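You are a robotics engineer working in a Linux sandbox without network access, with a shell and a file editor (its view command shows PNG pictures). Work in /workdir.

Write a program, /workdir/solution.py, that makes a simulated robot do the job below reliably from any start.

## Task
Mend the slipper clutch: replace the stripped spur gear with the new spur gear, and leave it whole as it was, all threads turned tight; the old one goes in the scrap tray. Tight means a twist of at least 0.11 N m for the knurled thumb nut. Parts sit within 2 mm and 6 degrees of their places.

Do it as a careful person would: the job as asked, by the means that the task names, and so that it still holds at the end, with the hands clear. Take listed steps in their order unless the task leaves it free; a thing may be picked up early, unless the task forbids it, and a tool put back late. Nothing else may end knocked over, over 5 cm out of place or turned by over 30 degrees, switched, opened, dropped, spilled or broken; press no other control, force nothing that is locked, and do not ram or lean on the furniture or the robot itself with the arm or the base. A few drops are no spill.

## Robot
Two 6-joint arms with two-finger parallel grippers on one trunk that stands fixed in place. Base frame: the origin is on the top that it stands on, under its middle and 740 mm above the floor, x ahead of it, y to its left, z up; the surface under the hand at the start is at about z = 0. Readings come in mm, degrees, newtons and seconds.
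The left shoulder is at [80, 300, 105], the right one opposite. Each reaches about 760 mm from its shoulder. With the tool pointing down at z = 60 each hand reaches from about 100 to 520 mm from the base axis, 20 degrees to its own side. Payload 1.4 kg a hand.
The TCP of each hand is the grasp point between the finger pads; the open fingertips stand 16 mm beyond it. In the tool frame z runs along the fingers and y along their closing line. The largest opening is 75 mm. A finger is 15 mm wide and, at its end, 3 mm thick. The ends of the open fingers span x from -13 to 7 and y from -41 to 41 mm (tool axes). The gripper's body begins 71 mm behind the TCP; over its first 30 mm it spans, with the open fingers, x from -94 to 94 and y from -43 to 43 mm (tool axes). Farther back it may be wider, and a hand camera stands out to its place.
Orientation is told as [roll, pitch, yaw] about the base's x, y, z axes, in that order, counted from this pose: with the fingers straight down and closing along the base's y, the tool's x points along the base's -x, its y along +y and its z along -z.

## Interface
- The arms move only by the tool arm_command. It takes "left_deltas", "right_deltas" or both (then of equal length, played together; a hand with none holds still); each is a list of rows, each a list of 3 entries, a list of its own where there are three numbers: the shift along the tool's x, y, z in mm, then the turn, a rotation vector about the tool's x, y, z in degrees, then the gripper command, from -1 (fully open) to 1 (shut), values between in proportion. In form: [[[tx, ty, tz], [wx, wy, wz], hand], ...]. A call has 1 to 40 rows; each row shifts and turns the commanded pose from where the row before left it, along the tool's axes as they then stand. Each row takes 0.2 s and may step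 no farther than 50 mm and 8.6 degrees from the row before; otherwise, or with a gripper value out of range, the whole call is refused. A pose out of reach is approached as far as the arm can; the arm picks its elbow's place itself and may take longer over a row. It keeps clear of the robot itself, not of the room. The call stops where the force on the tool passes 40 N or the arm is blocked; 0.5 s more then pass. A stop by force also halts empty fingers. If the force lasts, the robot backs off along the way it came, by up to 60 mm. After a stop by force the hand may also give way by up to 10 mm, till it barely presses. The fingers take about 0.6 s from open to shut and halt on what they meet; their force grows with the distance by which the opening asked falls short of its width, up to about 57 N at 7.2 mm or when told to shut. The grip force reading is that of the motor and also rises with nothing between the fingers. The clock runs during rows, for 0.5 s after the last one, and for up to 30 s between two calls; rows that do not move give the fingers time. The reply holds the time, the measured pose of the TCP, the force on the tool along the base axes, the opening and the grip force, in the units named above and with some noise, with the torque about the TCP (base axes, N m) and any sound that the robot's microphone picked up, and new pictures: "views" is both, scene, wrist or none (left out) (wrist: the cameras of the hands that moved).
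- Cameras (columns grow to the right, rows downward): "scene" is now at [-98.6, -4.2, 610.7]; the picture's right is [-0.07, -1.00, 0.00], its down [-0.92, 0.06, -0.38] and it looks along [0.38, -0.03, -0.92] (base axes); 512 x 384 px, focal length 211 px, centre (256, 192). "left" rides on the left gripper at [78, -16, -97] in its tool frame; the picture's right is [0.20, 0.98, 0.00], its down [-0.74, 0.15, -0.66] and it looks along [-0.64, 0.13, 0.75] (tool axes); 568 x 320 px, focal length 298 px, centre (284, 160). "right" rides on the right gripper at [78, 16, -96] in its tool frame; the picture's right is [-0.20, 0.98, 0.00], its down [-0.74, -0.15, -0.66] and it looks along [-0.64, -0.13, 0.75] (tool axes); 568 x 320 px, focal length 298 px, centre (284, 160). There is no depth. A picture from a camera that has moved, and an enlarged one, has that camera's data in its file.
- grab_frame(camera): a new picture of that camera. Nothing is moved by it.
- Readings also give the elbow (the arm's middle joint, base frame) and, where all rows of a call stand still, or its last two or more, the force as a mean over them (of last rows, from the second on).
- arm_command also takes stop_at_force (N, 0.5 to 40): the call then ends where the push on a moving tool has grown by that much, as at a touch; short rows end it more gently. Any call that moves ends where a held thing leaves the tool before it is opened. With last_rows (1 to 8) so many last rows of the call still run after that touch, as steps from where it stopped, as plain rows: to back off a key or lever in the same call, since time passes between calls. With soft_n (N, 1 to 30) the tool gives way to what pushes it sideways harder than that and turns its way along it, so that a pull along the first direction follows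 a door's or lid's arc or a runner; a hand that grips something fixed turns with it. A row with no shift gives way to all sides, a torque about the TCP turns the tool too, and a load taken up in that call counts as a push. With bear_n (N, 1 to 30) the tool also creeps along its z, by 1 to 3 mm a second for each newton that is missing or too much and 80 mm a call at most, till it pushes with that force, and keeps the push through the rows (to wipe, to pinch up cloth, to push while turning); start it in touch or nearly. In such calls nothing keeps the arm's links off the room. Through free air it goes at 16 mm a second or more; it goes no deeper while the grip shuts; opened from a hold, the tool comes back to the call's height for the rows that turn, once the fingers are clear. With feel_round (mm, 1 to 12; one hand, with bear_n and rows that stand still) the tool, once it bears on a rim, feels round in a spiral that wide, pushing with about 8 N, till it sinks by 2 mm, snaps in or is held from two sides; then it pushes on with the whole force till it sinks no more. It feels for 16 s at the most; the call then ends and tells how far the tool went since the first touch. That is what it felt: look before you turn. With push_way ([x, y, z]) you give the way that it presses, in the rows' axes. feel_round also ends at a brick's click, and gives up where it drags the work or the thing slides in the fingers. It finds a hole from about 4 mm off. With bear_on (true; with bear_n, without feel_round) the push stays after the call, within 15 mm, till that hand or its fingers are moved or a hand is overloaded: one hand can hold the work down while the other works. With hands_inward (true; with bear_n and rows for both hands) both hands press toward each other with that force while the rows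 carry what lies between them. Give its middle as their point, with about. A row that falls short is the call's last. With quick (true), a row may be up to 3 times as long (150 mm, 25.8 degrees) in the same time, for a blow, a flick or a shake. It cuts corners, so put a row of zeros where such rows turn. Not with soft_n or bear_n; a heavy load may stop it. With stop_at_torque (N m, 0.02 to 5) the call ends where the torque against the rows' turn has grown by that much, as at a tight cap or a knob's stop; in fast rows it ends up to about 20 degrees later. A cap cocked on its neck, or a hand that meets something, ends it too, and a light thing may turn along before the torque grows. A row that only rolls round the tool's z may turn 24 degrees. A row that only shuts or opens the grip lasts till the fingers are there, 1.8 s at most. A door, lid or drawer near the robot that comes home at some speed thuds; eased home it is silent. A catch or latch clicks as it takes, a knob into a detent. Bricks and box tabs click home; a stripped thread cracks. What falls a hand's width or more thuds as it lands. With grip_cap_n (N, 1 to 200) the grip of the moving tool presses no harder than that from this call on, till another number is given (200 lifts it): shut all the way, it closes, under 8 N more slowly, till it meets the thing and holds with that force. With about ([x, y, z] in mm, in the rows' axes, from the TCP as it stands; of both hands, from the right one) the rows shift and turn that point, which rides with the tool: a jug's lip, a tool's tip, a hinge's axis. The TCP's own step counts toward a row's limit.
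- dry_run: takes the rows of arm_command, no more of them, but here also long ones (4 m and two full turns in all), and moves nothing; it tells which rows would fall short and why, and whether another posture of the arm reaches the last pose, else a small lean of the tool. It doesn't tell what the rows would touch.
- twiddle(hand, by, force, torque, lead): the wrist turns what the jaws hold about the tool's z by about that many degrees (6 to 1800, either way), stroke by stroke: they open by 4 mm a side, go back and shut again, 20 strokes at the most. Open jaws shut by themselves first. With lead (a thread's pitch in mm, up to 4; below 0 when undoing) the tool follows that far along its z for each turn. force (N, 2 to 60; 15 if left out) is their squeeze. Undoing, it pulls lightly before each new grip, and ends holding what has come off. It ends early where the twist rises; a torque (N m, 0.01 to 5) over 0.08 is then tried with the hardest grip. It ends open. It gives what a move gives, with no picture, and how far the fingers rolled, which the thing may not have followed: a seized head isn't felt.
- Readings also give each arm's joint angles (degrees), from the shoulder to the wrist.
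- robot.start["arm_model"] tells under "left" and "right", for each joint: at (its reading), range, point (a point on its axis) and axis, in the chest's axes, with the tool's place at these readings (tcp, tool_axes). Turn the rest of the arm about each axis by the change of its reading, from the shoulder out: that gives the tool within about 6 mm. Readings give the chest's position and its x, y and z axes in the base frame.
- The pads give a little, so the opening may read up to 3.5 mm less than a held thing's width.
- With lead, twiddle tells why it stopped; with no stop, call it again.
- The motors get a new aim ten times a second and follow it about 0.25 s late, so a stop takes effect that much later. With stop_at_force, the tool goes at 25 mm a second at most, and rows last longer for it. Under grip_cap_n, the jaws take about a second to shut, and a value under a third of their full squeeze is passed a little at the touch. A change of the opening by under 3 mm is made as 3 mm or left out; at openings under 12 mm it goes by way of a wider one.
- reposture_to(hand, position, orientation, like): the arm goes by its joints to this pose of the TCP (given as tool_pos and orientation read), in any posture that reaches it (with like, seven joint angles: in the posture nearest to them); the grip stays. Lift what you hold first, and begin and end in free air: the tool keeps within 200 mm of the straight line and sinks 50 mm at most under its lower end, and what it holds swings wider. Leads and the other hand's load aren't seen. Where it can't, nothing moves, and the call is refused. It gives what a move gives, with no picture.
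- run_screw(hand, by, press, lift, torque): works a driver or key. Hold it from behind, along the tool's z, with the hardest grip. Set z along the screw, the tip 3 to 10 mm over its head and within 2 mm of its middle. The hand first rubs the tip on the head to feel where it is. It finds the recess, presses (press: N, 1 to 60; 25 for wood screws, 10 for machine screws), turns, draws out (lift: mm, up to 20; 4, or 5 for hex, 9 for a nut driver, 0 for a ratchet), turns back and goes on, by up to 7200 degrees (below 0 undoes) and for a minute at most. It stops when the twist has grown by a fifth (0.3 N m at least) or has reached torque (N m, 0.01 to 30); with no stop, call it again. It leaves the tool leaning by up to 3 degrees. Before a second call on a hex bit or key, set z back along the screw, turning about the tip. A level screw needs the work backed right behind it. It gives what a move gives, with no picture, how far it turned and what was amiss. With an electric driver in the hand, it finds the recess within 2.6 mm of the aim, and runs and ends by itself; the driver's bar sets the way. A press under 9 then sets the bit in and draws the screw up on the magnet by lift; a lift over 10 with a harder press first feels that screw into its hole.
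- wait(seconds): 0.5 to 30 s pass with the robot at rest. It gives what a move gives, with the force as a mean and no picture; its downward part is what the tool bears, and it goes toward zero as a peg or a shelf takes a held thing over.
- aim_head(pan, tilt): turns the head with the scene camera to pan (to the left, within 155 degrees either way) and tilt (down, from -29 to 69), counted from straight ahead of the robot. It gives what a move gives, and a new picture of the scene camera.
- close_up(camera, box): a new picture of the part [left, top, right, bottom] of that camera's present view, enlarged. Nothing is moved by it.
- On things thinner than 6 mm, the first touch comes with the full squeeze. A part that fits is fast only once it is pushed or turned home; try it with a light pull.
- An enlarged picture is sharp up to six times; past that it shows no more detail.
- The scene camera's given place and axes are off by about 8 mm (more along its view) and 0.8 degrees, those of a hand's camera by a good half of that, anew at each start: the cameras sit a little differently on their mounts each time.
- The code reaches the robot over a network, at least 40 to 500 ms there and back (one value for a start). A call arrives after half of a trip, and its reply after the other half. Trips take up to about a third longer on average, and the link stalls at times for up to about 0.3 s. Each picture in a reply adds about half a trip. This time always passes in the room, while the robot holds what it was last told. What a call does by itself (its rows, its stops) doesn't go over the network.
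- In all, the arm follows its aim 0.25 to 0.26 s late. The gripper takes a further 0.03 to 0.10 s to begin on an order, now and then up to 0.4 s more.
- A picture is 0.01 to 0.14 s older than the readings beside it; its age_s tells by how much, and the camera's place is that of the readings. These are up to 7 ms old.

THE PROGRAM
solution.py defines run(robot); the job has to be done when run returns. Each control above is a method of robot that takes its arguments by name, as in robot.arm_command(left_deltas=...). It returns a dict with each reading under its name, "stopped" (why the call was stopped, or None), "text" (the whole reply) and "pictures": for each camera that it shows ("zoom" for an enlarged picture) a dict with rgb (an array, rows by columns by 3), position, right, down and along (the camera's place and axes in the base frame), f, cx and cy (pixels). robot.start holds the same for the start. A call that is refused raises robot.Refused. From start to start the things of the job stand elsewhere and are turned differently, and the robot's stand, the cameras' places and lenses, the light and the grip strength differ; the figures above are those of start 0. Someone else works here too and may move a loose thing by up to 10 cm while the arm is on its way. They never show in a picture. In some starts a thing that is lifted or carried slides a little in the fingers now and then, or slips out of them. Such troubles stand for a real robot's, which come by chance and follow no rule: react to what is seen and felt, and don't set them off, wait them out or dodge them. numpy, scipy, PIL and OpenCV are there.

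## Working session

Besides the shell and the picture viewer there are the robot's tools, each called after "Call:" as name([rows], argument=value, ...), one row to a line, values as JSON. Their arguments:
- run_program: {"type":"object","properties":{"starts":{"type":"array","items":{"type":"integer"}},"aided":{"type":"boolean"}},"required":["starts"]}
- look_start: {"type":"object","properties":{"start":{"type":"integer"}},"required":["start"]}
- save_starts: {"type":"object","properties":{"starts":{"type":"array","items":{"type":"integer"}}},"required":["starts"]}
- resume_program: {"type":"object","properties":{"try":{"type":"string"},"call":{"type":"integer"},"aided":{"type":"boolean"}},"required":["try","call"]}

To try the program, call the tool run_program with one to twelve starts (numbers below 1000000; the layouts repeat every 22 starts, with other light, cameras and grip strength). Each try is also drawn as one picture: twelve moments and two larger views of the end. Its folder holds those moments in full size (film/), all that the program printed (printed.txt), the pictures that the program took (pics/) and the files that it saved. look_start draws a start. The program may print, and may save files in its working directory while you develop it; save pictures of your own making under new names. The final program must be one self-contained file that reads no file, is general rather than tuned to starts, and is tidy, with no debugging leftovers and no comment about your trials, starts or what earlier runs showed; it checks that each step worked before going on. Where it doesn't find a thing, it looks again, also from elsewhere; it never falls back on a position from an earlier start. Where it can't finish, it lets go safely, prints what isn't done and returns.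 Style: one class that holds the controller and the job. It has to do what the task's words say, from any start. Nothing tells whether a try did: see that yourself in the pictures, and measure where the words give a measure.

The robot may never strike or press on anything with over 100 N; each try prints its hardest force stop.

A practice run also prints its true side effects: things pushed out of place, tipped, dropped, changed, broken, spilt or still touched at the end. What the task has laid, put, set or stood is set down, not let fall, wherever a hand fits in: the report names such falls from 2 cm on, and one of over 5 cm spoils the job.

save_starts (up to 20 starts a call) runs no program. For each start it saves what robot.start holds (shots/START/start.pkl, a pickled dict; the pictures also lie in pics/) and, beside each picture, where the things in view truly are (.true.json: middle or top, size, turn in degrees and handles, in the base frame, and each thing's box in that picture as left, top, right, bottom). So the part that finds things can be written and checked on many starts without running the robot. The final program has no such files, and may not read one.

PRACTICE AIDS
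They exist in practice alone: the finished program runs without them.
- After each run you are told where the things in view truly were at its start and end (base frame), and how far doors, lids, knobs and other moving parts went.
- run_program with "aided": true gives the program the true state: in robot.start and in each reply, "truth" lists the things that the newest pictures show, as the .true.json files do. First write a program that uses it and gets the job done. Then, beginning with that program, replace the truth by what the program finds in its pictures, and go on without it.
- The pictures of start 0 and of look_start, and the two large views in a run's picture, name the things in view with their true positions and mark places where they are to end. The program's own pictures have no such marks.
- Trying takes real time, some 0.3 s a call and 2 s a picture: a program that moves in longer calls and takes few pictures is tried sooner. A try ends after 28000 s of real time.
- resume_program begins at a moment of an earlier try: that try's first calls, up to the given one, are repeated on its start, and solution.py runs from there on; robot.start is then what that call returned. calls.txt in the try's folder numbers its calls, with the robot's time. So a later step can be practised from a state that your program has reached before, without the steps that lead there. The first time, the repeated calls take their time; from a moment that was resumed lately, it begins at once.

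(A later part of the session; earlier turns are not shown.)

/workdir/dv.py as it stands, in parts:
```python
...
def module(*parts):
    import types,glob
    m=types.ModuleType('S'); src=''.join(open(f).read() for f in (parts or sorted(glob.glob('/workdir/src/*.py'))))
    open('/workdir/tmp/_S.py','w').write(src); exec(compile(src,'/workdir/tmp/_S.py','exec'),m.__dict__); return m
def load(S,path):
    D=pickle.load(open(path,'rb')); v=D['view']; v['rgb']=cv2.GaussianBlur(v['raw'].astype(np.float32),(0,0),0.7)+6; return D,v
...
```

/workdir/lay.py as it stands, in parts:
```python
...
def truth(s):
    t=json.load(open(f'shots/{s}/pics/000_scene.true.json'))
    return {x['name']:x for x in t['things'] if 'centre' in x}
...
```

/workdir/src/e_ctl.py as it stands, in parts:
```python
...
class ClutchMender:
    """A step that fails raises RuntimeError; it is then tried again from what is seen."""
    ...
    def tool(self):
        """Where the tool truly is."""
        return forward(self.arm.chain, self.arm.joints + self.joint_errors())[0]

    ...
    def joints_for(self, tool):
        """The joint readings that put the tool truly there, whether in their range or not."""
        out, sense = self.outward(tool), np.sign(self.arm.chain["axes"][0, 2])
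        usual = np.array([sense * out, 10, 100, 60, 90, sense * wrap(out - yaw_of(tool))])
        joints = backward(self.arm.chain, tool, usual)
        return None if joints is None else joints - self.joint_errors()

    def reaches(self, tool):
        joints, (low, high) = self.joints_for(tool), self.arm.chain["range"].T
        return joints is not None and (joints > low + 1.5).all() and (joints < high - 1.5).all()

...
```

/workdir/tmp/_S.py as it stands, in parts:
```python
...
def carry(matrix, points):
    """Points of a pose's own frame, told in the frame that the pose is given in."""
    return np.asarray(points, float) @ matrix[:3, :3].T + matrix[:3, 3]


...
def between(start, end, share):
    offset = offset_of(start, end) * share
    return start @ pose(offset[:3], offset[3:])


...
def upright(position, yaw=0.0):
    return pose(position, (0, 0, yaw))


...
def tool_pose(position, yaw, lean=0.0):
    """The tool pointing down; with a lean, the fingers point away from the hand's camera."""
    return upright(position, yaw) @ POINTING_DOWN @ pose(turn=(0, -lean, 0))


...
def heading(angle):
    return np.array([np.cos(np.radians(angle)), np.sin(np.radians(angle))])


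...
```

```bash
cd /workdir && cat devwrap.py full.py mk.sh lg.sh fits.py lay.py
```

```text
# ======================= dev wrapper =======================
import pickle as _pk, time as _tm, sys as _sys
np.set_printoptions(precision=2, suppress=True, linewidth=200)
_LAST = {}; _LOG = open('log.txt', 'w'); _N = [0]; _FITS = [0]; _CLK = [0.0]
def log(*a): print('[%d %.0fs]' % (_N[0], _CLK[0]), *a, file=_LOG, flush=True)
def P6(T): return np.r_[T[:3, 3], turn_of(T)]
def T6(T): return np.r_[T[:3, 3], yaw_of(T), turn_of(inverse(upright((0,0,0),yaw_of(T))) @ T @ POINTING_DOWN)[:2]]
class _Robot:
    def __init__(s, r): s._r = r; s.start = r.start; s.Refused = r.Refused; s.job = None; s.truth = r.start.get('truth'); s.moves = []
    def __getattr__(s, n):
        f = getattr(s._r, n)
        def g(**k):
            r = f(**k); _N[0] += 1; _CLK[0] = r.get('clock', _CLK[0])
            if r.get('truth'):
                s.truth = r['truth']
                for t in s.truth:
                    if 'centre' in t and not (s.job and s.job.arm.held and s.job.arm.held.name.split()[-1] == t['name'].split()[-1]):
                        v = (t['centre'], t['yaw'], t['tilt']); o = _LAST.get(t['name'])
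                        if o is None or np.abs(np.subtract(o[0], v[0])).max() > 1.5 or o[2] != v[2]:
                            if o: log('TRUTH', t['name'], o, '->', v)
                            _LAST[t['name']] = v
            if n not in ('close_up', 'grab_frame'):
                h = s.job.arm.name if s.job and s.job.arm else 'right'
                o = {a: (len(b) if a.endswith('deltas') else b) for a, b in k.items()}
                ex = [l for l in r['text'].split('\n') if not l.startswith(('left', 'right_', 'right j', 'chest', 'head', 'clock')) and l.strip()]
                if h + '_tool_pos' in r:
                    log(n[:7], o, r[h + '_tool_pos'], r[h + '_orientation'], 'F', r[h + '_ft_force'], 'T', r[h + '_ft_torque'], 'w', r[h + '_gripper_width'], r[h + '_finger_force'], r['stopped'] or '', ex or '')
                    if s.job and s.job.arm: s.moves.append((_N[0], h, s.job.arm.aim.copy(), {a: b for a, b in r.items() if a.startswith(h)}, o, r['stopped']))
                else: log(n, o, ex)
            return r
        return g
def _draw(view, shape, place):
    im = view['rgb'][:, :, ::-1]; im = cv2.convertScaleAbs(im, alpha=min(2.5, 130 / im.mean()))
    marks = outline_marks(view, shape, place, 6)
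    if marks:
        off, tr = edge_offsets(view, marks, 3); at = np.vstack([m[2] for m in marks])
        for a, o, t in zip(at, off, tr): cv2.circle(im, tuple(np.round(a * 16).astype(int)), 14, (0, 255, 0) if t > 0.2 and abs(o) < 1.6 else (255, 0, 255), -1, cv2.LINE_AA, 4)
    for h in view['hidden']: cv2.polylines(im, [np.round(np.clip(h,-1e4,1e4)).astype(np.int32)], True, (0, 128, 255), 1)
    return im
_mv = make_view
def make_view(picture):
    v = _mv(picture); v['raw'] = picture['rgb']; v['n'] = _N[0]; v['given'] = v['camera'].copy(); return v
_fit = fit_shape
def fit_shape(view, shape, guess, spread, search, rough):
    place, share, info = _fit(view, shape, guess, spread, search, rough); _FITS[0] += 1; views = [view]
    who = '<'.join([n for n in (_sys._getframe(i).f_code.co_name for i in range(1, 5)) if n not in ('learn', 'fit_shape', 'g', 'sight_landmark', '<listcomp>')][:2])
    name = 'f%03d' % _FITS[0]; c = pose(shape[-1]['points'].mean(0))
    log(name, who, 'share %.2f' % share, 'moved', offset_of(guess @ c, place @ c), 'at', np.r_[place[:3, 3], yaw_of(place)].round(1))
    im = _draw(views[0], shape, place); cv2.putText(im, '%s [%d] %.2f' % (name, _N[0], share), (3, 14), 0, 0.5, (0, 255, 255), 1)
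    cv2.imwrite(name + '.jpg', im, [1, 88])
    _pk.dump(dict(view={k: v for k, v in views[0].items() if k != 'rgb' and isinstance(k, str)}, shape=shape, guess=guess, spread=spread, search=search, rough=rough, place=place, share=share, who=who), open(name + '.pkl', 'wb'))
    return place, share, info
def checkpoint(job, tag):
    st = {k: v for k, v in job.__dict__.items() if k not in ('robot', 'reply')}
    parts = {id(v): k for k, v in globals().items() if isinstance(v, SimpleNamespace) and k.isupper()}
    class Pk(_pk.Pickler):
        def persistent_id(s, o): return parts.get(id(o))
    with open('ck_%d_%s.pkl' % (_N[0], tag), 'wb') as f: Pk(f).dump((st, _N[0], _FITS[0]))
    log('CHECKPOINT', tag)
def restore(robot, path):
    class Up(_pk.Unpickler):
        def persistent_load(s, i): return globals()[i]
    job = ClutchMender.__new__(ClutchMender); st, _N[0], _FITS[0] = Up(open(path, 'rb')).load(); job.__dict__.update(st)
    job.robot = _Robot(robot); job.robot.job = job; return job
def fresh(robot):
    r = _Robot(robot); job = ClutchMender(r); r.job = job; return job
def done(job): _pk.dump(job.robot.moves, open('moves.pkl', 'wb'))
def true_of(job, name): return [t for t in job.robot.truth if t['name'] == name and 'centre' in t][0]

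def _trace(name, after=None):
    f = getattr(ClutchMender, name)
    def g(self, *a, **k):
        if name == 'handle': checkpoint(self, a[1].name.split()[-1])
        if name == 'recover': checkpoint(self, 'recover')
        log('>>>', name, *[x.name for x in a if hasattr(x, 'name')])
        try: r = f(self, *a, **k)
        except RuntimeError as e: log('!!!', name, e); raise
        if after: log('<<<', name, after(self, r))
        return r
    setattr(ClutchMender, name, g)
_where = lambda j, r: P6(inverse(j.on_shaft(0)) @ j.held_place())
for _n in 'handle take_off pick_up lay_aside scrap slide_on screw_on snap_on recover'.split(): _trace(_n)
def _truths(j): return [(t['name'], t['centre'], t['yaw'], t['tilt']) for t in j.robot.truth or [] if 'centre' in t and t['name'] not in ('leaflet', 'duct tape')]
_trace('seek_again')
_trace('seek', lambda j, r: None if r is None else P6(r)); _trace('tighten', lambda j, r: r); _trace('nut_is_loose', lambda j, r: r)
_trace('lower_onto_shaft', _where); _trace('sight_on_shaft', lambda j, r: None if r is None else P6(r))
_trace('work_with', lambda j, r: (j.arm.errors[:6], offset_of(j.arm.given_mount, j.arm.mount), P6(j.on_shaft(0))))
_trace('map_table', lambda j, r: cv2.imwrite('map%d.png' % _N[0], np.hstack([cv2.resize(j.scene['raw'][:, :, ::-1], (480, 360)), cv2.resize(np.dstack([j.bare[::-1, ::-1]] * 3).astype(np.uint8) * 255, (560, 360))])))
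def run(robot):
    job = fresh(robot)
    try: job.mend(); print('done')
    except RuntimeError as e: print('FAILED', e, 'call', _N[0])
#!/bin/bash
cat src/*.py devwrap.py > solution.py; cat >> solution.py; python3 -m py_compile solution.py
#!/bin/bash
# lg.sh RUN_startN [grep-regex]
sed "s/'right_deltas': /R/; s/'left_deltas': /L/; s/arm_com //; s/stopped in row/STOP/; s/the force on the tool changed by as much as was.*asked/F/; s/; the commanded pose.*//; s/sight_//g; s/  */ /g" runs/$1/log.txt | grep -E "${2:-.}" | cut -c1-${W:-170}
import sys,cv2,glob,dv
d=sys.argv[1]; cols=int(sys.argv[2]); ims=[]
for n in sys.argv[3:]:
    if '-' in n and n.replace('-','').isdigit(): a,b=map(int,n.split('-')); fs=[f'{d}/f{i:03d}.jpg' for i in range(a,b+1)]
    elif n.isdigit(): fs=[f'{d}/f{int(n):03d}.jpg']
    else: fs=sorted(glob.glob(f'{d}/{n}.png'))
    for f in fs:
        im=cv2.imread(f)
        if im is None: continue
        if f.endswith('png'): im=dv.label(cv2.convertScaleAbs(im,alpha=min(2.5,130/im.mean())),f.split('/')[-1][:-4])
        ims.append(im)
dv.sheet(ims,cols)
import json,numpy as np
def truth(s):
    t=json.load(open(f'shots/{s}/pics/000_scene.true.json'))
    return {x['name']:x for x in t['things'] if 'centre' in x}
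if __name__=='__main__':
  for s in range(22):
    T=truth(s); c=np.array(T['gear cover']['centre'][:2]); g=np.array(T['new spur gear']['centre'][:2]); b=np.array(T['peg block']['centre'][:2])
    tr=np.array(T['scrap tray']['centre'][:2]) if 'scrap tray' in T else np.array([7,-148])
    L=T['leaflet']; a=np.radians(L['yaw']); n=np.array([-np.sin(a),np.cos(a)])
    out=f'{s:2d} leaf {abs((c-np.array(L["centre"][:2]))@n)-96:.0f} '
    for h,B in (('R',np.array([60,-300])),('L',np.array([60,300]))):
        out+=h+' '+' '.join(f'{nm}{np.linalg.norm(p-B):4.0f}/{np.degrees(np.arctan2(*(p-B)[::-1])):4.0f}' for nm,p in (('c',c),('t',tr),('g',g),('p1',b),('p2',2*b-g)))+' | '
    print(out)
```

```bash
cd /workdir && python3 lay.py; ls runs/025_start16 | head -30; W=220 ./lg.sh 025_start16 '>>>|!!!|<<<|TRUTH' | tail -60
```

```text
 0 leaf 128 R c 322/  68 t 161/ 109 g 641/  57 p1 590/  58 p2 538/  59 | L c 326/ -68 t 451/ -97 g 352/ -10 p1 330/ -18 p2 314/ -27 | 
 1 leaf 159 R c 307/  32 t 407/  -2 g 194/  90 p1 166/  76 p2 152/  57 | L c 508/ -59 t 734/ -56 g 406/ -90 p1 441/ -85 p2 479/ -80 | 
 2 leaf 137 R c 276/  20 t 415/ -11 g 330/  68 p1 286/  63 p2 244/  56 | L c 570/ -63 t 794/ -59 g 317/ -67 p1 368/ -69 p2 420/ -71 | 
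 3 leaf 121 R c 322/  24 t 444/  -6 g 332/  82 p1 312/  73 p2 299/  64 | L c 556/ -58 t 783/ -56 g 275/ -80 p1 314/ -74 p2 356/ -68 | 
 4 leaf 143 R c 300/  42 t 372/   4 g 473/  80 p1 424/  78 p2 375/  75 | L c 459/ -61 t 685/ -57 g 158/ -58 p1 207/ -64 p2 257/ -68 | 
 5 leaf 96 R c 322/  68 t 161/ 109 g 553/  79 p1 506/  82 p2 461/  85 | L c 326/ -68 t 451/ -97 g 119/ -28 p1 124/ -53 p2 147/ -73 | 
 6 leaf 179 R c 258/  30 t 374/  -7 g 365/  80 p1 344/  72 p2 330/  64 | L c 522/ -65 t 745/ -60 g 248/ -75 p1 291/ -69 p2 337/ -65 | 
 7 leaf 127 R c 322/  24 t 444/  -6 g 346/  71 p1 305/  65 p2 268/  58 | L c 556/ -58 t 783/ -56 g 295/ -68 p1 347/ -68 p2 399/ -69 | 
 8 leaf 117 R c 322/  24 t 444/  -6 g 179/  82 p1 144/  69 p2 121/  49 | L c 556/ -58 t 783/ -56 g 424/ -87 p1 469/ -84 p2 515/ -81 | 
 9 leaf 187 R c 322/  24 t 444/  -6 g 234/  73 p1 190/  66 p2 151/  54 | L c 556/ -58 t 783/ -56 g 382/ -80 p1 434/ -80 p2 486/ -79 | 
10 leaf 102 R c 322/  24 t 444/  -6 g 146/  54 p1 130/  34 p2 134/  12 | L c 556/ -58 t 783/ -56 g 488/ -80 p1 538/ -78 p2 588/ -77 | 
11 leaf 166 R c 322/  68 t 161/ 109 g 566/  65 p1 539/  70 p2 517/  75 | L c 326/ -68 t 451/ -97 g 253/ -20 p1 208/ -27 p2 168/ -37 | 
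12 leaf 178 R c 276/  20 t 415/ -11 g 174/  91 p1 149/  75 p2 139/  55 | L c 570/ -63 t 794/ -59 g 426/ -91 p1 458/ -85 p2 493/ -81 | 
13 leaf 179 R c 276/  20 t 415/ -11 g 364/  70 p1 321/  65 p2 282/  58 | L c 570/ -63 t 794/ -59 g 288/ -64 p1 339/ -66 p2 391/ -67 | 
14 leaf 140 R c 322/  24 t 444/  -6 g 357/  71 p1 343/  63 p2 338/  54 | L c 556/ -58 t 783/ -56 g 288/ -66 p1 335/ -62 p2 383/ -59 | 
15 leaf 189 R c 322/  24 t 444/  -6 g 369/  72 p1 369/  64 p2 375/  56 | L c 556/ -58 t 783/ -56 g 276/ -65 p1 316/ -59 p2 359/ -54 | 
16 leaf 187 R c 322/  68 t 161/ 109 g 607/  54 p1 555/  54 p2 502/  53 | L c 326/ -68 t 451/ -97 g 369/ -17 p1 361/ -25 p2 360/ -33 | 
17 leaf 134 R c 322/  24 t 444/  -6 g 159/  75 p1 129/  59 p2 115/  35 | L c 556/ -58 t 783/ -56 g 448/ -85 p1 495/ -82 p2 542/ -80 | 
18 leaf 152 R c 322/  68 t 161/ 109 g 601/  65 p1 562/  68 p2 525/  72 | L c 326/ -68 t 451/ -97 g 264/ -12 p1 225/ -21 p2 193/ -32 | 
19 leaf 189 R c 258/  30 t 374/  -7 g 383/  79 p1 359/  71 p2 342/  63 | L c 522/ -65 t 745/ -60 g 237/ -71 p1 284/ -66 p2 333/ -62 | 
20 leaf 203 R c 322/  24 t 444/  -6 g 155/  56 p1 129/  37 p2 122/  13 | L c 556/ -58 t 783/ -56 g 480/ -80 p1 532/ -79 p2 584/ -78 | 
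21 leaf 101 R c 322/  68 t 161/ 109 g 549/  80 p1 497/  80 p2 444/  80 | L c 326/ -68 t 451/ -97 g 111/ -32 p1 141/ -52 p2 182/ -64 | 
calls.txt
ck_13_cover.pkl
ck_175_spring.pkl
ck_196_plate.pkl
ck_217_gear.pkl
ck_264_gear.pkl
ck_292_plate.pkl
ck_317_spring.pkl
ck_342_nut.pkl
ck_441_cover.pkl
ck_45_recover.pkl
ck_461_recover.pkl
ck_485_recover.pkl
ck_509_recover.pkl
ck_67_nut.pkl
f001.jpg
f001.pkl
f002.jpg
f002.pkl
f003.jpg
f003.pkl
f004.jpg
f004.pkl
f005.jpg
f005.pkl
f006.jpg
f006.pkl
f007.jpg
f007.pkl
f008.jpg
[292 577s] <<< work_with (array([ 2.08, -0.2 , -0.33, -4.2 , 1.86, 2.63]), array([ 3.5 , -2.43, -3.87, -0.03, 0.13, -0.25]), array([ 201.1 , -0.28, 0. , -0.21, -0. , -135.56]))
[292 577s] >>> pick_up slipper plate
[306 599s] >>> slide_on slipper plate
[313 609s] >>> lower_onto_shaft
[315 614s] <<< lower_onto_shaft [ 0.43 -1.21 82.38 -0.39 -0.16 -0.08]
[316 616s] TRUTH slipper plate ([224.0, 220.0, 6.0], -95.0, 0) -> ([188.0, 4.0, 86.0], -135.0, 0)
[317 617s] >>> handle left spring
[317 617s] >>> work_with left
[317 617s] <<< work_with (array([ 2.08, -0.28, -0.25, -4.23, 1.87, 2.66]), array([ 3.5 , -2.45, -3.87, -0.03, 0.13, -0.26]), array([ 200.99, -0.03, 0. , -0.21, -0.01, -135.54]))
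[317 617s] >>> pick_up spring
[331 636s] >>> slide_on spring
[338 646s] >>> lower_onto_shaft
[340 650s] <<< lower_onto_shaft [ 0.19 -0.38 90.83 -0.01 0.02 0.26]
[341 652s] TRUTH slipper spring ([173.0, 163.0, 7.0], -117.0, 0) -> ([188.0, 4.0, 99.0], -135.0, 0)
[342 653s] >>> handle left thumb nut
[342 653s] >>> work_with left
[342 653s] <<< work_with (array([ 2.07, -0.26, -0.28, -4.22, 1.85, 2.62]), array([ 3.5 , -2.44, -3.87, -0.03, 0.13, -0.25]), array([ 201.07, -0.11, 0. , -0.22, -0.01, -135.57]))
[342 653s] >>> pick_up thumb nut
[356 672s] >>> screw_on thumb nut
[361 682s] >>> lower_onto_shaft
[362 683s] <<< lower_onto_shaft [ 0.48 0.69 110.37 0.02 0.42 -160.95]
[363 691s] >>> nut_is_loose
[365 693s] <<< nut_is_loose False
[366 695s] TRUTH knurled thumb nut ([255.0, 149.0, 5.0], -173.0, 0) -> ([187.0, 4.0, 115.0], 58.0, 0)
[390 782s] TRUTH knurled thumb nut ([187.0, 4.0, 115.0], 58.0, 0) -> ([187.0, 4.0, 113.0], -17.0, 0)
[422 886s] TRUTH knurled thumb nut ([187.0, 4.0, 113.0], -17.0, 0) -> ([187.0, 4.0, 111.0], 65.0, 0)
[425 903s] >>> tighten
[437 930s] <<< tighten True
[440 933s] >>> on_shaft thumb nut
[441 933s] <<< on_shaft [ 0.15 -0.15 105.98 0.08 -0.01 -0. ]
[441 933s] >>> handle left gear cover
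[441 933s] >>> work_with left
[441 933s] <<< work_with (array([ 2.16, 0.04, -0.71, -4.11, 1.84, 3.06]), array([ 3.55, -2.46, -3.9 , -0.04, 0.11, -0.24]), array([ 200.62, -1.64, 0.01, -0.24, -0.01, -135.28]))
[441 933s] >>> pick_up gear cover
[461 957s] !!! pick_up the hand met something on its way down
[461 957s] >>> work_with left
[461 957s] <<< work_with (array([ 2.12, 0.04, -0.71, -4.11, 1.83, 3.07]), array([ 3.56, -2.46, -3.9 , -0.04, 0.1 , -0.24]), array([ 200.83, -1.55, 0.01, -0.25, -0.01, -135.22]))
[461 957s] >>> recover gear cover
[462 959s] >>> seek_again gear cover
[464 962s] >>> seek gear cover
[466 962s] <<< seek [ 86.39 97.35 -1.33 -0. -0. -91.35]
[466 962s] >>> pick_up gear cover
[485 982s] !!! pick_up the hand met something on its way down
[485 982s] >>> work_with left
[485 982s] <<< work_with (array([ 2.1 , 0.04, -0.7 , -4.11, 1.83, 3.07]), array([ 3.56, -2.46, -3.9 , -0.04, 0.1 , -0.24]), array([ 200.91, -1.49, 0. , -0.25, -0.01, -135.2 ]))
[485 982s] >>> recover gear cover
[486 984s] >>> seek_again gear cover
[488 987s] >>> seek gear cover
[490 987s] <<< seek [ 85.63 97.49 -1.47 -0. -0. -91.54]
[490 987s] >>> pick_up gear cover
[509 1008s] !!! pick_up the hand met something on its way down
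[509 1008s] >>> work_with left
[509 1008s] <<< work_with (array([ 2.09, 0.03, -0.69, -4.12, 1.83, 3.08]), array([ 3.56, -2.46, -3.9 , -0.04, 0.1 , -0.24]), array([ 200.96, -1.43, 0. , -0.24, -0.01, -135.19]))
[509 1008s] >>> recover gear cover
[510 1010s] >>> seek_again gear cover
[512 1013s] >>> seek gear cover
[514 1013s] <<< seek [ 86.16 97.26 -1.54 -0. -0. -91.54]
[514 1013s] >>> pick_up gear cover
[533 1034s] !!! pick_up the hand met something on its way down
[533 1034s] !!! handle the hand met something on its way down
```

View /workdir/start0/pics/000_scene.png

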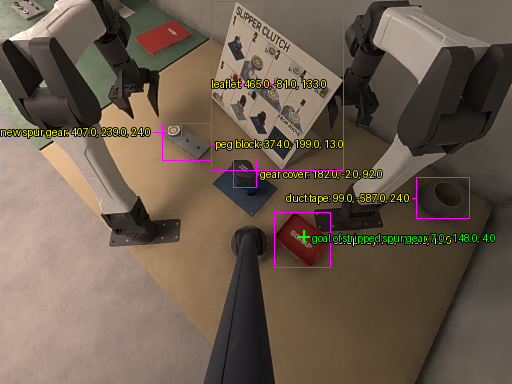

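```bash
cd /workdir && W=330 ./lg.sh 025_start16 '^\[(44[1-9]|45[0-9]|46[01]) '; W=260 ./lg.sh 025_start16 '^\[(3[0-9]|4[0-9]|5[0-9]|6[0-7]) ' | grep -v dry_run | tail -40
```

```text
[441 933s] f087 on_shaft<screw_on share 0.89 moved [-0.18 -0.04 0.18 0.08 -0.01 -0. ] at [ 200.7 -1.5 106. -135.3]
[441 933s] <<< on_shaft [ 0.15 -0.15 105.98 0.08 -0.01 -0. ]
[441 933s] CHECKPOINT cover
[441 933s] >>> handle left gear cover
[441 933s] >>> work_with left
[441 933s] <<< work_with (array([ 2.16, 0.04, -0.71, -4.11, 1.84, 3.06]), array([ 3.55, -2.46, -3.9 , -0.04, 0.11, -0.24]), array([ 200.62, -1.64, 0.01, -0.24, -0.01, -135.28]))
[441 933s] >>> pick_up gear cover
[442 937s] {L4} [199.3, 20.0, 135.2] [-2.1, 3.0, -64.3] F [-0.3, 0.0, -0.1] T [-0.01, 0.02, -0.04] w 70.7 0.0 
[443 937s] dry_run {L16} []
[444 937s] dry_run {L22} []
[445 937s] dry_run {L17} []
[446 937s] dry_run {L22} []
[447 937s] dry_run {L18} []
[448 937s] dry_run {L22} []
[449 937s] dry_run {L18} []
[450 937s] dry_run {L23} []
[451 937s] dry_run {L20} []
[452 937s] dry_run {L23} []
[453 937s] dry_run {L16} []
[454 937s] dry_run {L22} ['every row is in reach']
[455 948s] {L17} [79.0, 119.7, 131.1] [-1.6, 4.8, -84.3] F [0.0, -1.5, 1.3] T [0.03, 0.02, 0.04] w 70.7 0.0 
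[456 948s] f088 home_in share 0.83 moved [ 3.83 4.52 -7.17 0.02 0.06 -7.47] at [ 83.2 97.5 -0.9 -91.5]
[457 950s] {L2} [84.0, 116.7, 93.4] [-2.3, 4.6, -91.8] F [-0.8, 0.3, 0.7] T [0.04, -0.02, 0.04] w 70.7 0.0 
[458 952s] {L12, 'stop_at_force': 5} [84.0, 118.3, 70.4] [-2.4, 4.8, -91.9] F [0.8, 0.3, -1.3] T [-0.01, -0.02, 0.0] w 70.7 0.1 STOP 7 (left hand): F (hand on the robot's body)
[459 954s] {L7, 'stop_at_force': 9} [85.2, 123.5, 58.4] [-2.0, 6.0, -91.6] F [1.3, -0.7, -0.3] T [0.01, -0.04, -0.02] w 70.7 0.1 STOP 5 (left hand): F (hand on the robot's body)
[460 956s] {L5, 'stop_at_force': 14} [84.6, 122.9, 53.7] [-2.5, 5.5, -91.5] F [2.5, 2.3, 3.3] T [-0.42, 0.35, 0.17] w 70.5 0.1 STOP 4 (left hand): F (hand on the robot's body)
[461 957s] {L4, 'stop_at_force': 14} [83.9, 123.3, 53.3] [-2.6, 5.5, -91.2] F [3.0, 3.2, 4.1] T [-0.6, 0.4, 0.19] w 70.5 0.1 STOP 3 (left hand): F (hand on the robot's body)
[461 957s] !!! pick_up the hand met something on its way down
[461 957s] >>> work_with left
[461 957s] <<< work_with (array([ 2.12, 0.04, -0.71, -4.11, 1.83, 3.07]), array([ 3.56, -2.46, -3.9 , -0.04, 0.1 , -0.24]), array([ 200.83, -1.55, 0.01, -0.25, -0.01, -135.22]))
[461 957s] CHECKPOINT recover
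[461 957s] >>> recover gear cover
[41 78s] f017 clutch share 0.94 moved [ 0.41 -0.52 -1.1 -0.27 0.19 0.16] at [ 199.5 -0.5 -1.1 -137.3]
[42 83s] {L14} [207.7, 49.8, 151.0] [-3.3, 0.9, -104.3] F [-0.5, 1.3, -0.7] T [-0.02, 0.01, 0.01] w 74.9 0.0 
[43 83s] f018 clutch share 0.92 moved [ 3.11 0.2 0.74 0.04 -0.65 -0.3 ] at [ 199. -7.6 0.7 -137.1]
[44 85s] {L4} [228.8, 52.2, 148.5] [-3.2, -1.2, -132.7] F [0.9, -2.7, 0.9] T [0.03, -0.01, 0.02] w 74.9 0.1 
[45 85s] f019 clutch share 0.96 moved [-0.19 0.52 -0.61 -0.08 0.08 0.16] at [ 206.2 -5.2 -0.6 -137.8]
[45 85s] <<< work_with (array([ 1.86, 1.41, -2.39, -3.74, 2.22, -0.26]), array([ 3.66, -1.93, -3.88, 0.18, 0.06, -0.25]), array([ 207.58, -4.92, 0. , -0.01, 0. , -138.27]))
[45 85s] CHECKPOINT recover
[45 85s] >>> recover gear cover
[45 85s] >>> take_off gear cover
[46 88s] {L4} [228.4, 51.9, 148.2] [-3.3, -1.2, -133.0] F [1.1, 0.0, 0.4] T [0.02, 0.0, 0.02] w 67.1 0.1 
[48 90s] {L4} [201.4, 21.1, 146.7] [-3.5, -0.8, -136.1] F [-1.7, 2.3, -0.7] T [-0.02, -0.02, 0.0] w 67.1 0.1 
[49 90s] f020 clutch share 0.97 moved [0.67 1.55 0.09 0.06 0.06 0.11] at [ 208.2 -6.5 0.1 -138.2]
[50 94s] {L11, 'stop_at_force': 5} [201.3, 20.2, 95.8] [-5.1, -0.1, -136.2] F [-0.2, 0.4, 1.4] T [0.03, 0.02, -0.03] w 67.1 0.0 
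[51 94s] f021 clutch share 0.93 moved [ 1.6 0.55 1.01 0.12 0.22 -0.05] at [ 205.2 -5.4 1. -136.8]
[52 96s] {L2, 'stop_at_force': 5} [200.7, 19.5, 92.4] [-5.2, -0.1, -136.3] F [-0.6, 3.1, -0.5] T [0.02, 0.02, -0.01] w 67.1 0.2 
[53 96s] {L1} [200.7, 19.6, 91.9] [-5.1, -0.1, -136.3] F [1.0, 0.3, 0.3] T [-0.03, 0.01, -0.01] w 67.1 0.1 
[54 98s] {L1} [201.2, 19.7, 91.1] [-4.9, 0.1, -135.9] F [0.2, -0.9, 0.4] T [-0.03, 0.06, -0.01] w 67.1 0.0 
[55 100s] {L6, 'grip_cap_n': 40} [200.2, 20.3, 90.9] [-5.1, 0.0, -135.9] F [-0.3, 0.4, -0.9] T [0.01, 0.12, -0.04] w 52.8 39.1 
[56 104s] {L14} [200.7, 20.1, 147.4] [-4.8, -0.1, -135.7] F [-1.2, 3.9, -2.7] T [-0.03, -0.01, 0.02] w 52.8 39.4 ['heard: pop']
[57 104s] f022 held<take_off share 0.84 moved [-0.05 -1.37 -0.05 0.02 -0.57 -0.15] at [-0.1 0.1 29. 0.2]
[57 104s] f023 held<take_off share 0.84 moved [-0. -1.37 -0.11 -0.03 -0.63 -0.21] at [-0.2 0.1 29.1 0.3]
[57 104s] >>> lay_aside gear cover
[57 104s] >>> map_table
[58 106s] aim_hea {'pan': 0, 'tilt': 62} [200.7, 19.8, 147.5] [-4.7, -0.1, -135.7] F [-0.6, 2.1, -1.8] T [-0.04, -0.02, -0.02] w 52.8 39.0 
[58 106s] <<< map_table True
[60 112s] {L20} [81.6, 121.1, 55.6] [-2.0, 4.8, -83.3] F [-0.7, -0.4, 0.9] T [0.03, 0.0, 0.02] w 52.8 39.2 
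[61 112s] f024 held<lay_aside share 0.92 moved [ 0.15 0.02 -0.05 0.12 -0.18 0.04] at [-0.4 0.2 29.1 0.2]
[61 112s] f025 held<lay_aside share 0.93 moved [ 0.25 0.02 -0.21 0.24 -0.31 0.18] at [-0.5 0.2 29.3 0. ]
[62 114s] {L1} [81.6, 121.3, 42.7] [-2.0, 4.9, -83.3] F [-0.3, -0.8, 2.0] T [-0.06, 0.02, 0.05] w 52.8 39.0 
[63 115s] {L6, 'stop_at_force': 5} [80.3, 121.3, 42.1] [-2.4, 4.9, -83.3] F [0.2, 1.1, 0.3] T [-0.14, 0.09, 0.05] w 52.8 38.7 STOP 3 (left hand): F (hand on the robot's body)
[64 117s] {L6, 'stop_at_force': 9} [79.9, 120.9, 40.4] [-2.8, 4.5, -83.5] F [2.1, 0.5, 2.9] T [-0.35, 0.19, 0.07] w 52.8 38.6 STOP 3 (left hand): F (hand on the robot's body)
[65 118s] {L5, 'stop_at_force': 14} [78.5, 120.0, 38.0] [-3.9, 4.2, -83.6] F [2.5, 2.3, 6.9] T [-0.91, 0.45, 0.17] w 52.8 38.6 STOP 4 (left hand): F (hand on the robot's body)
[66 120s] TRUTH gear cover ([182.0, -2.0, 92.0], -135.0, 0) -> ([66.0, 93.0, 29.0], -92.0, 0)
[66 120s] {L4} [83.9, 122.3, 39.2] [-2.0, 4.4, -82.7] F [7.1, 4.5, 7.7] T [-1.03, 0.73, 0.49] w 65.8 0.1 
[67 122s] {L7} [83.5, 119.6, 109.1] [-2.8, 3.5, -82.7] F [0.1, 1.2, -1.7] T [-0.04, 0.01, 0.04] w 66.8 0.0 
[67 122s] CHECKPOINT nut
[67 122s] >>> handle left thumb nut
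[67 122s] >>> work_with left
[67 122s] <<< work_with (array([ 2.22, -0.29, -0.16, -4.19, 1.96, 1.93]), array([ 3.31, -2.39, -3.84, -0.01, 0.2 , -0.24]), array([ 201.26, 0.4 , 0. , -0.07, 0. , -136.33]))
[67 122s] >>> take_off thumb nut
```

```bash
cd /workdir && cat dv.py; cat > t20.py <<'E'
import dv, lay, pickle, numpy as np
m=dv.module(); globals().update({k:v for k,v in vars(m).items() if not k.startswith('__')})
np.set_printoptions(precision=1,suppress=True,linewidth=200)
class R: pass
def box(x,y,z,n=7): return np.array([(a,b,c) for a in np.linspace(*x,n) for b in np.linspace(*y,5) for c in np.linspace(*z,4)])
HAND=np.vstack([box((-94,94),(-43,43),(-101,-71)), box((-13,7),(-41,41),(-10,16)), box((-64,8),(-60,60),(-71,-55)), box((-80,0),(-35,35),(-220,-101))])
for s in (0,5,11,16,18,21,1,4,10):
    r=R(); r.start=pickle.load(open(f'shots/{s}/start.pkl','rb')); j=ClutchMender(r); j.arm=j.arms[1]; arm=j.arm
    T=lay.truth(s); L=T['leaflet']; P=upright((*L['centre'][:2],0),L['yaw'])
    tent=np.array([(x,sg*96*(1-z/265),z) for x in np.linspace(-210,210,60) for z in np.linspace(0,265,45) for sg in (-1,1)]); tent=carry(P,tent)
    from scipy.spatial import cKDTree
    K=cKDTree(tent)
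    d=lambda t: K.query(carry(t,HAND))[0].min()
    def tk(o,r=150,z=220,l=28): return tool_pose((*(arm.base+r*heading(o)),z),o,l)
    st=j.tool()
    direct=[d(between(st,tk(arm.home),u)) for u in np.linspace(0,1,8)]
    mid=st.copy(); mid[:2,3]=arm.base+150*heading(arm.home)
    rad=[d(between(st,mid,u)) for u in np.linspace(0,1,5)]+[d(between(mid,tk(arm.home),u)) for u in np.linspace(0,1,4)]
    print(s,L['size'],np.array(direct),np.array(rad),'swing',np.array([d(tk(o)) for o in range(0,70,10)]), j.reaches(tk(0)), j.joints_for(tk(0)))
print(arm.chain['range'])
E
python3 t20.py
```

```text
# dev helpers for viewing fits
import cv2,numpy as np,pickle
def draw(S,view,shape,place,gain=None):
    im=view['rgb'][:,:,::-1]; im=cv2.convertScaleAbs(im,alpha=gain or min(2.5,130/im.mean()))
    marks=S.outline_marks(view,shape,place,6)
    if marks:
        off,tr=S.edge_offsets(view,marks,3); at=np.vstack([m[2] for m in marks])
        for a,o,t in zip(at,off,tr): cv2.circle(im,tuple(np.round(a*16).astype(int)),14,(0,255,0) if t>0.2 and abs(o)<1.6 else (255,0,255),-1,cv2.LINE_AA,4)
    for b in shape:
        if not b['steps']: cv2.polylines(im,[np.round(S.hull_of(S.project(view,S.carry(place,b['points'])))*16).astype(np.int32)],True,(0,255,255),1,cv2.LINE_AA,4)
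    for h in view['hidden']: cv2.polylines(im,[np.round(h).astype(np.int32)],True,(0,128,255),1)
    return im
def sheet(ims,cols=3,name='/workdir/tmp/a.png',scale=1):
    H=max(i.shape[0] for i in ims);W=max(i.shape[1] for i in ims); ims=[np.pad(i,((0,H-i.shape[0]),(0,W-i.shape[1]),(0,0))) for i in ims]
    while len(ims)%cols: ims.append(ims[0]*0)
    o=np.vstack([np.hstack(ims[i:i+cols]) for i in range(0,len(ims),cols)])
    cv2.imwrite(name,o if scale==1 else cv2.resize(o,None,fx=scale,fy=scale,interpolation=cv2.INTER_AREA))
def label(im,t): cv2.putText(im,str(t),(3,14),0,0.5,(0,255,255),1); return im
def module(*parts):
    import types,glob
    m=types.ModuleType('S'); src=''.join(open(f).read() for f in (parts or sorted(glob.glob('/workdir/src/*.py'))))
    open('/workdir/tmp/_S.py','w').write(src); exec(compile(src,'/workdir/tmp/_S.py','exec'),m.__dict__); return m
def load(S,path):
    D=pickle.load(open(path,'rb')); v=D['view']; v['rgb']=cv2.GaussianBlur(v['raw'].astype(np.float32),(0,0),0.7)+6; return D,v
def circles(S,v,place,rz,k=3,box=None):
    im=v['raw'][:,:,::-1]; im=cv2.resize(cv2.convertScaleAbs(im,alpha=min(2.5,130/im.mean())),None,fx=k,fy=k,interpolation=cv2.INTER_CUBIC)
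    P=[]
    for r,z in rz:
        p=(S.project(v,S.carry(place,S.disc(r,z,z)[:48]))+.5)*k-.5; P.append(p)
        for q in p: cv2.circle(im,tuple(np.round(q*16).astype(int)),20,(0,0,255),-1,cv2.LINE_AA,4)
    P=np.vstack(P); a=np.maximum(P.min(0)-25,0).astype(int); b=(P.max(0)+25).astype(int); return im[a[1]:b[1],a[0]:b[0]]
0 [420.0, 193.0, 265.0] [14.5 20.2 25.  30.1 35.6 42.3 54.7 73.2] [14.5 16.6 16.7 19.2 37.  37.  45.4 55.7 73.2] swing [73.5 72.7 78.  77.9 71.  76.7 98. ] True [  0.  -36.4 107.7  80.7  90.    0. ]
5 [420.0, 193.0, 265.0] [29.3 32.6 36.3 40.5 45.  49.6 55.1 66.5] [29.3 29.6 29.8 30.  32.7 32.7 42.2 52.  66.5] swing [67.3 55.3 56.4 61.  60.1 56.3 70.4] True [ -0.  -36.4 107.7  80.7  90.   -0. ]
11 [420.0, 193.0, 265.0] [ 1.   1.   7.7 22.5 37.3 52.1 66.9 81.7] [ 1.   2.4 23.9 46.6 69.4 69.4 73.5 77.5 81.7] swing [ 81.5  81.4  77.9  88.1 108.5 132.5 156.8] True [  0.  -36.5 107.8  80.7  90.    0. ]
16 [420.0, 193.0, 265.0] [ 0.9  2.4  5.9 20.7 35.5 50.3 65.3 80.2] [ 0.9  1.9 22.3 45.6 68.9 68.9 72.6 76.3 80.2] swing [ 80.   79.8  76.4  86.9 108.  132.6 157.1] True [ -0.  -36.4 107.7  80.7  90.   -0. ]
18 [420.0, 193.0, 265.0] [22.5 13.1  6.1  9.8 16.1 31.2 54.3 80.2] [22.5  5.6  8.2 27.1 65.6 65.6 70.8 76.  80.2] swing [ 80.1  78.6  82.6  79.2  80.4  95.5 118.7] True [ -0.  -36.4 107.8  80.7  90.   -0. ]
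21 [420.0, 193.0, 265.0] [26.3 27.8 31.9 36.4 42.1 49.  55.1 64.9] [26.3 24.3 27.2 27.5 27.8 27.8 39.2 50.6 64.9] swing [66.  51.5 55.1 58.9 57.  51.7 66.9] True [  0.  -36.4 107.7  80.7  90.   -0. ]
1 [420.0, 193.0, 265.0] [172.8 201.9 231.1 260.4 288.2 315.6 338.9 362.3] [172.8 206.1 239.3 272.5 305.8 305.8 329.5 351.  362.3] swing [362.8 351.5 344.9 343.2 346.5 343.9 343.6] True [  0.  -36.4 107.8  80.7  90.    0. ]
4 [420.0, 193.0, 265.0] [196.8 220.6 244.4 268.2 292.1 315.  335.  355.1] [196.8 224.2 251.6 278.9 306.3 306.3 325.3 344.5 355.1] swing [355.7 340.1 328.8 322.2 320.5 324.6 321.2] True [ -0.  -36.4 107.7  80.7  90.   -0. ]
10 [420.0, 193.0, 265.0] [ 85.3 118.8 152.5 186.4 220.5 254.7 283.9 310.9] [ 85.3 125.  164.7 204.4 244.2 244.2 269.7 296.3 310.9] swing [311.1 307.  307.8 309.5 306.7 308.9 316. ] True [ -0.  -36.5 107.8  80.7  90.   -0. ]
[[-148.  173.]
 [ -88.  118.]
 [   2.  175.]
 [ -88.   88.]
 [   2.  178.]
 [-118.  118.]]
```

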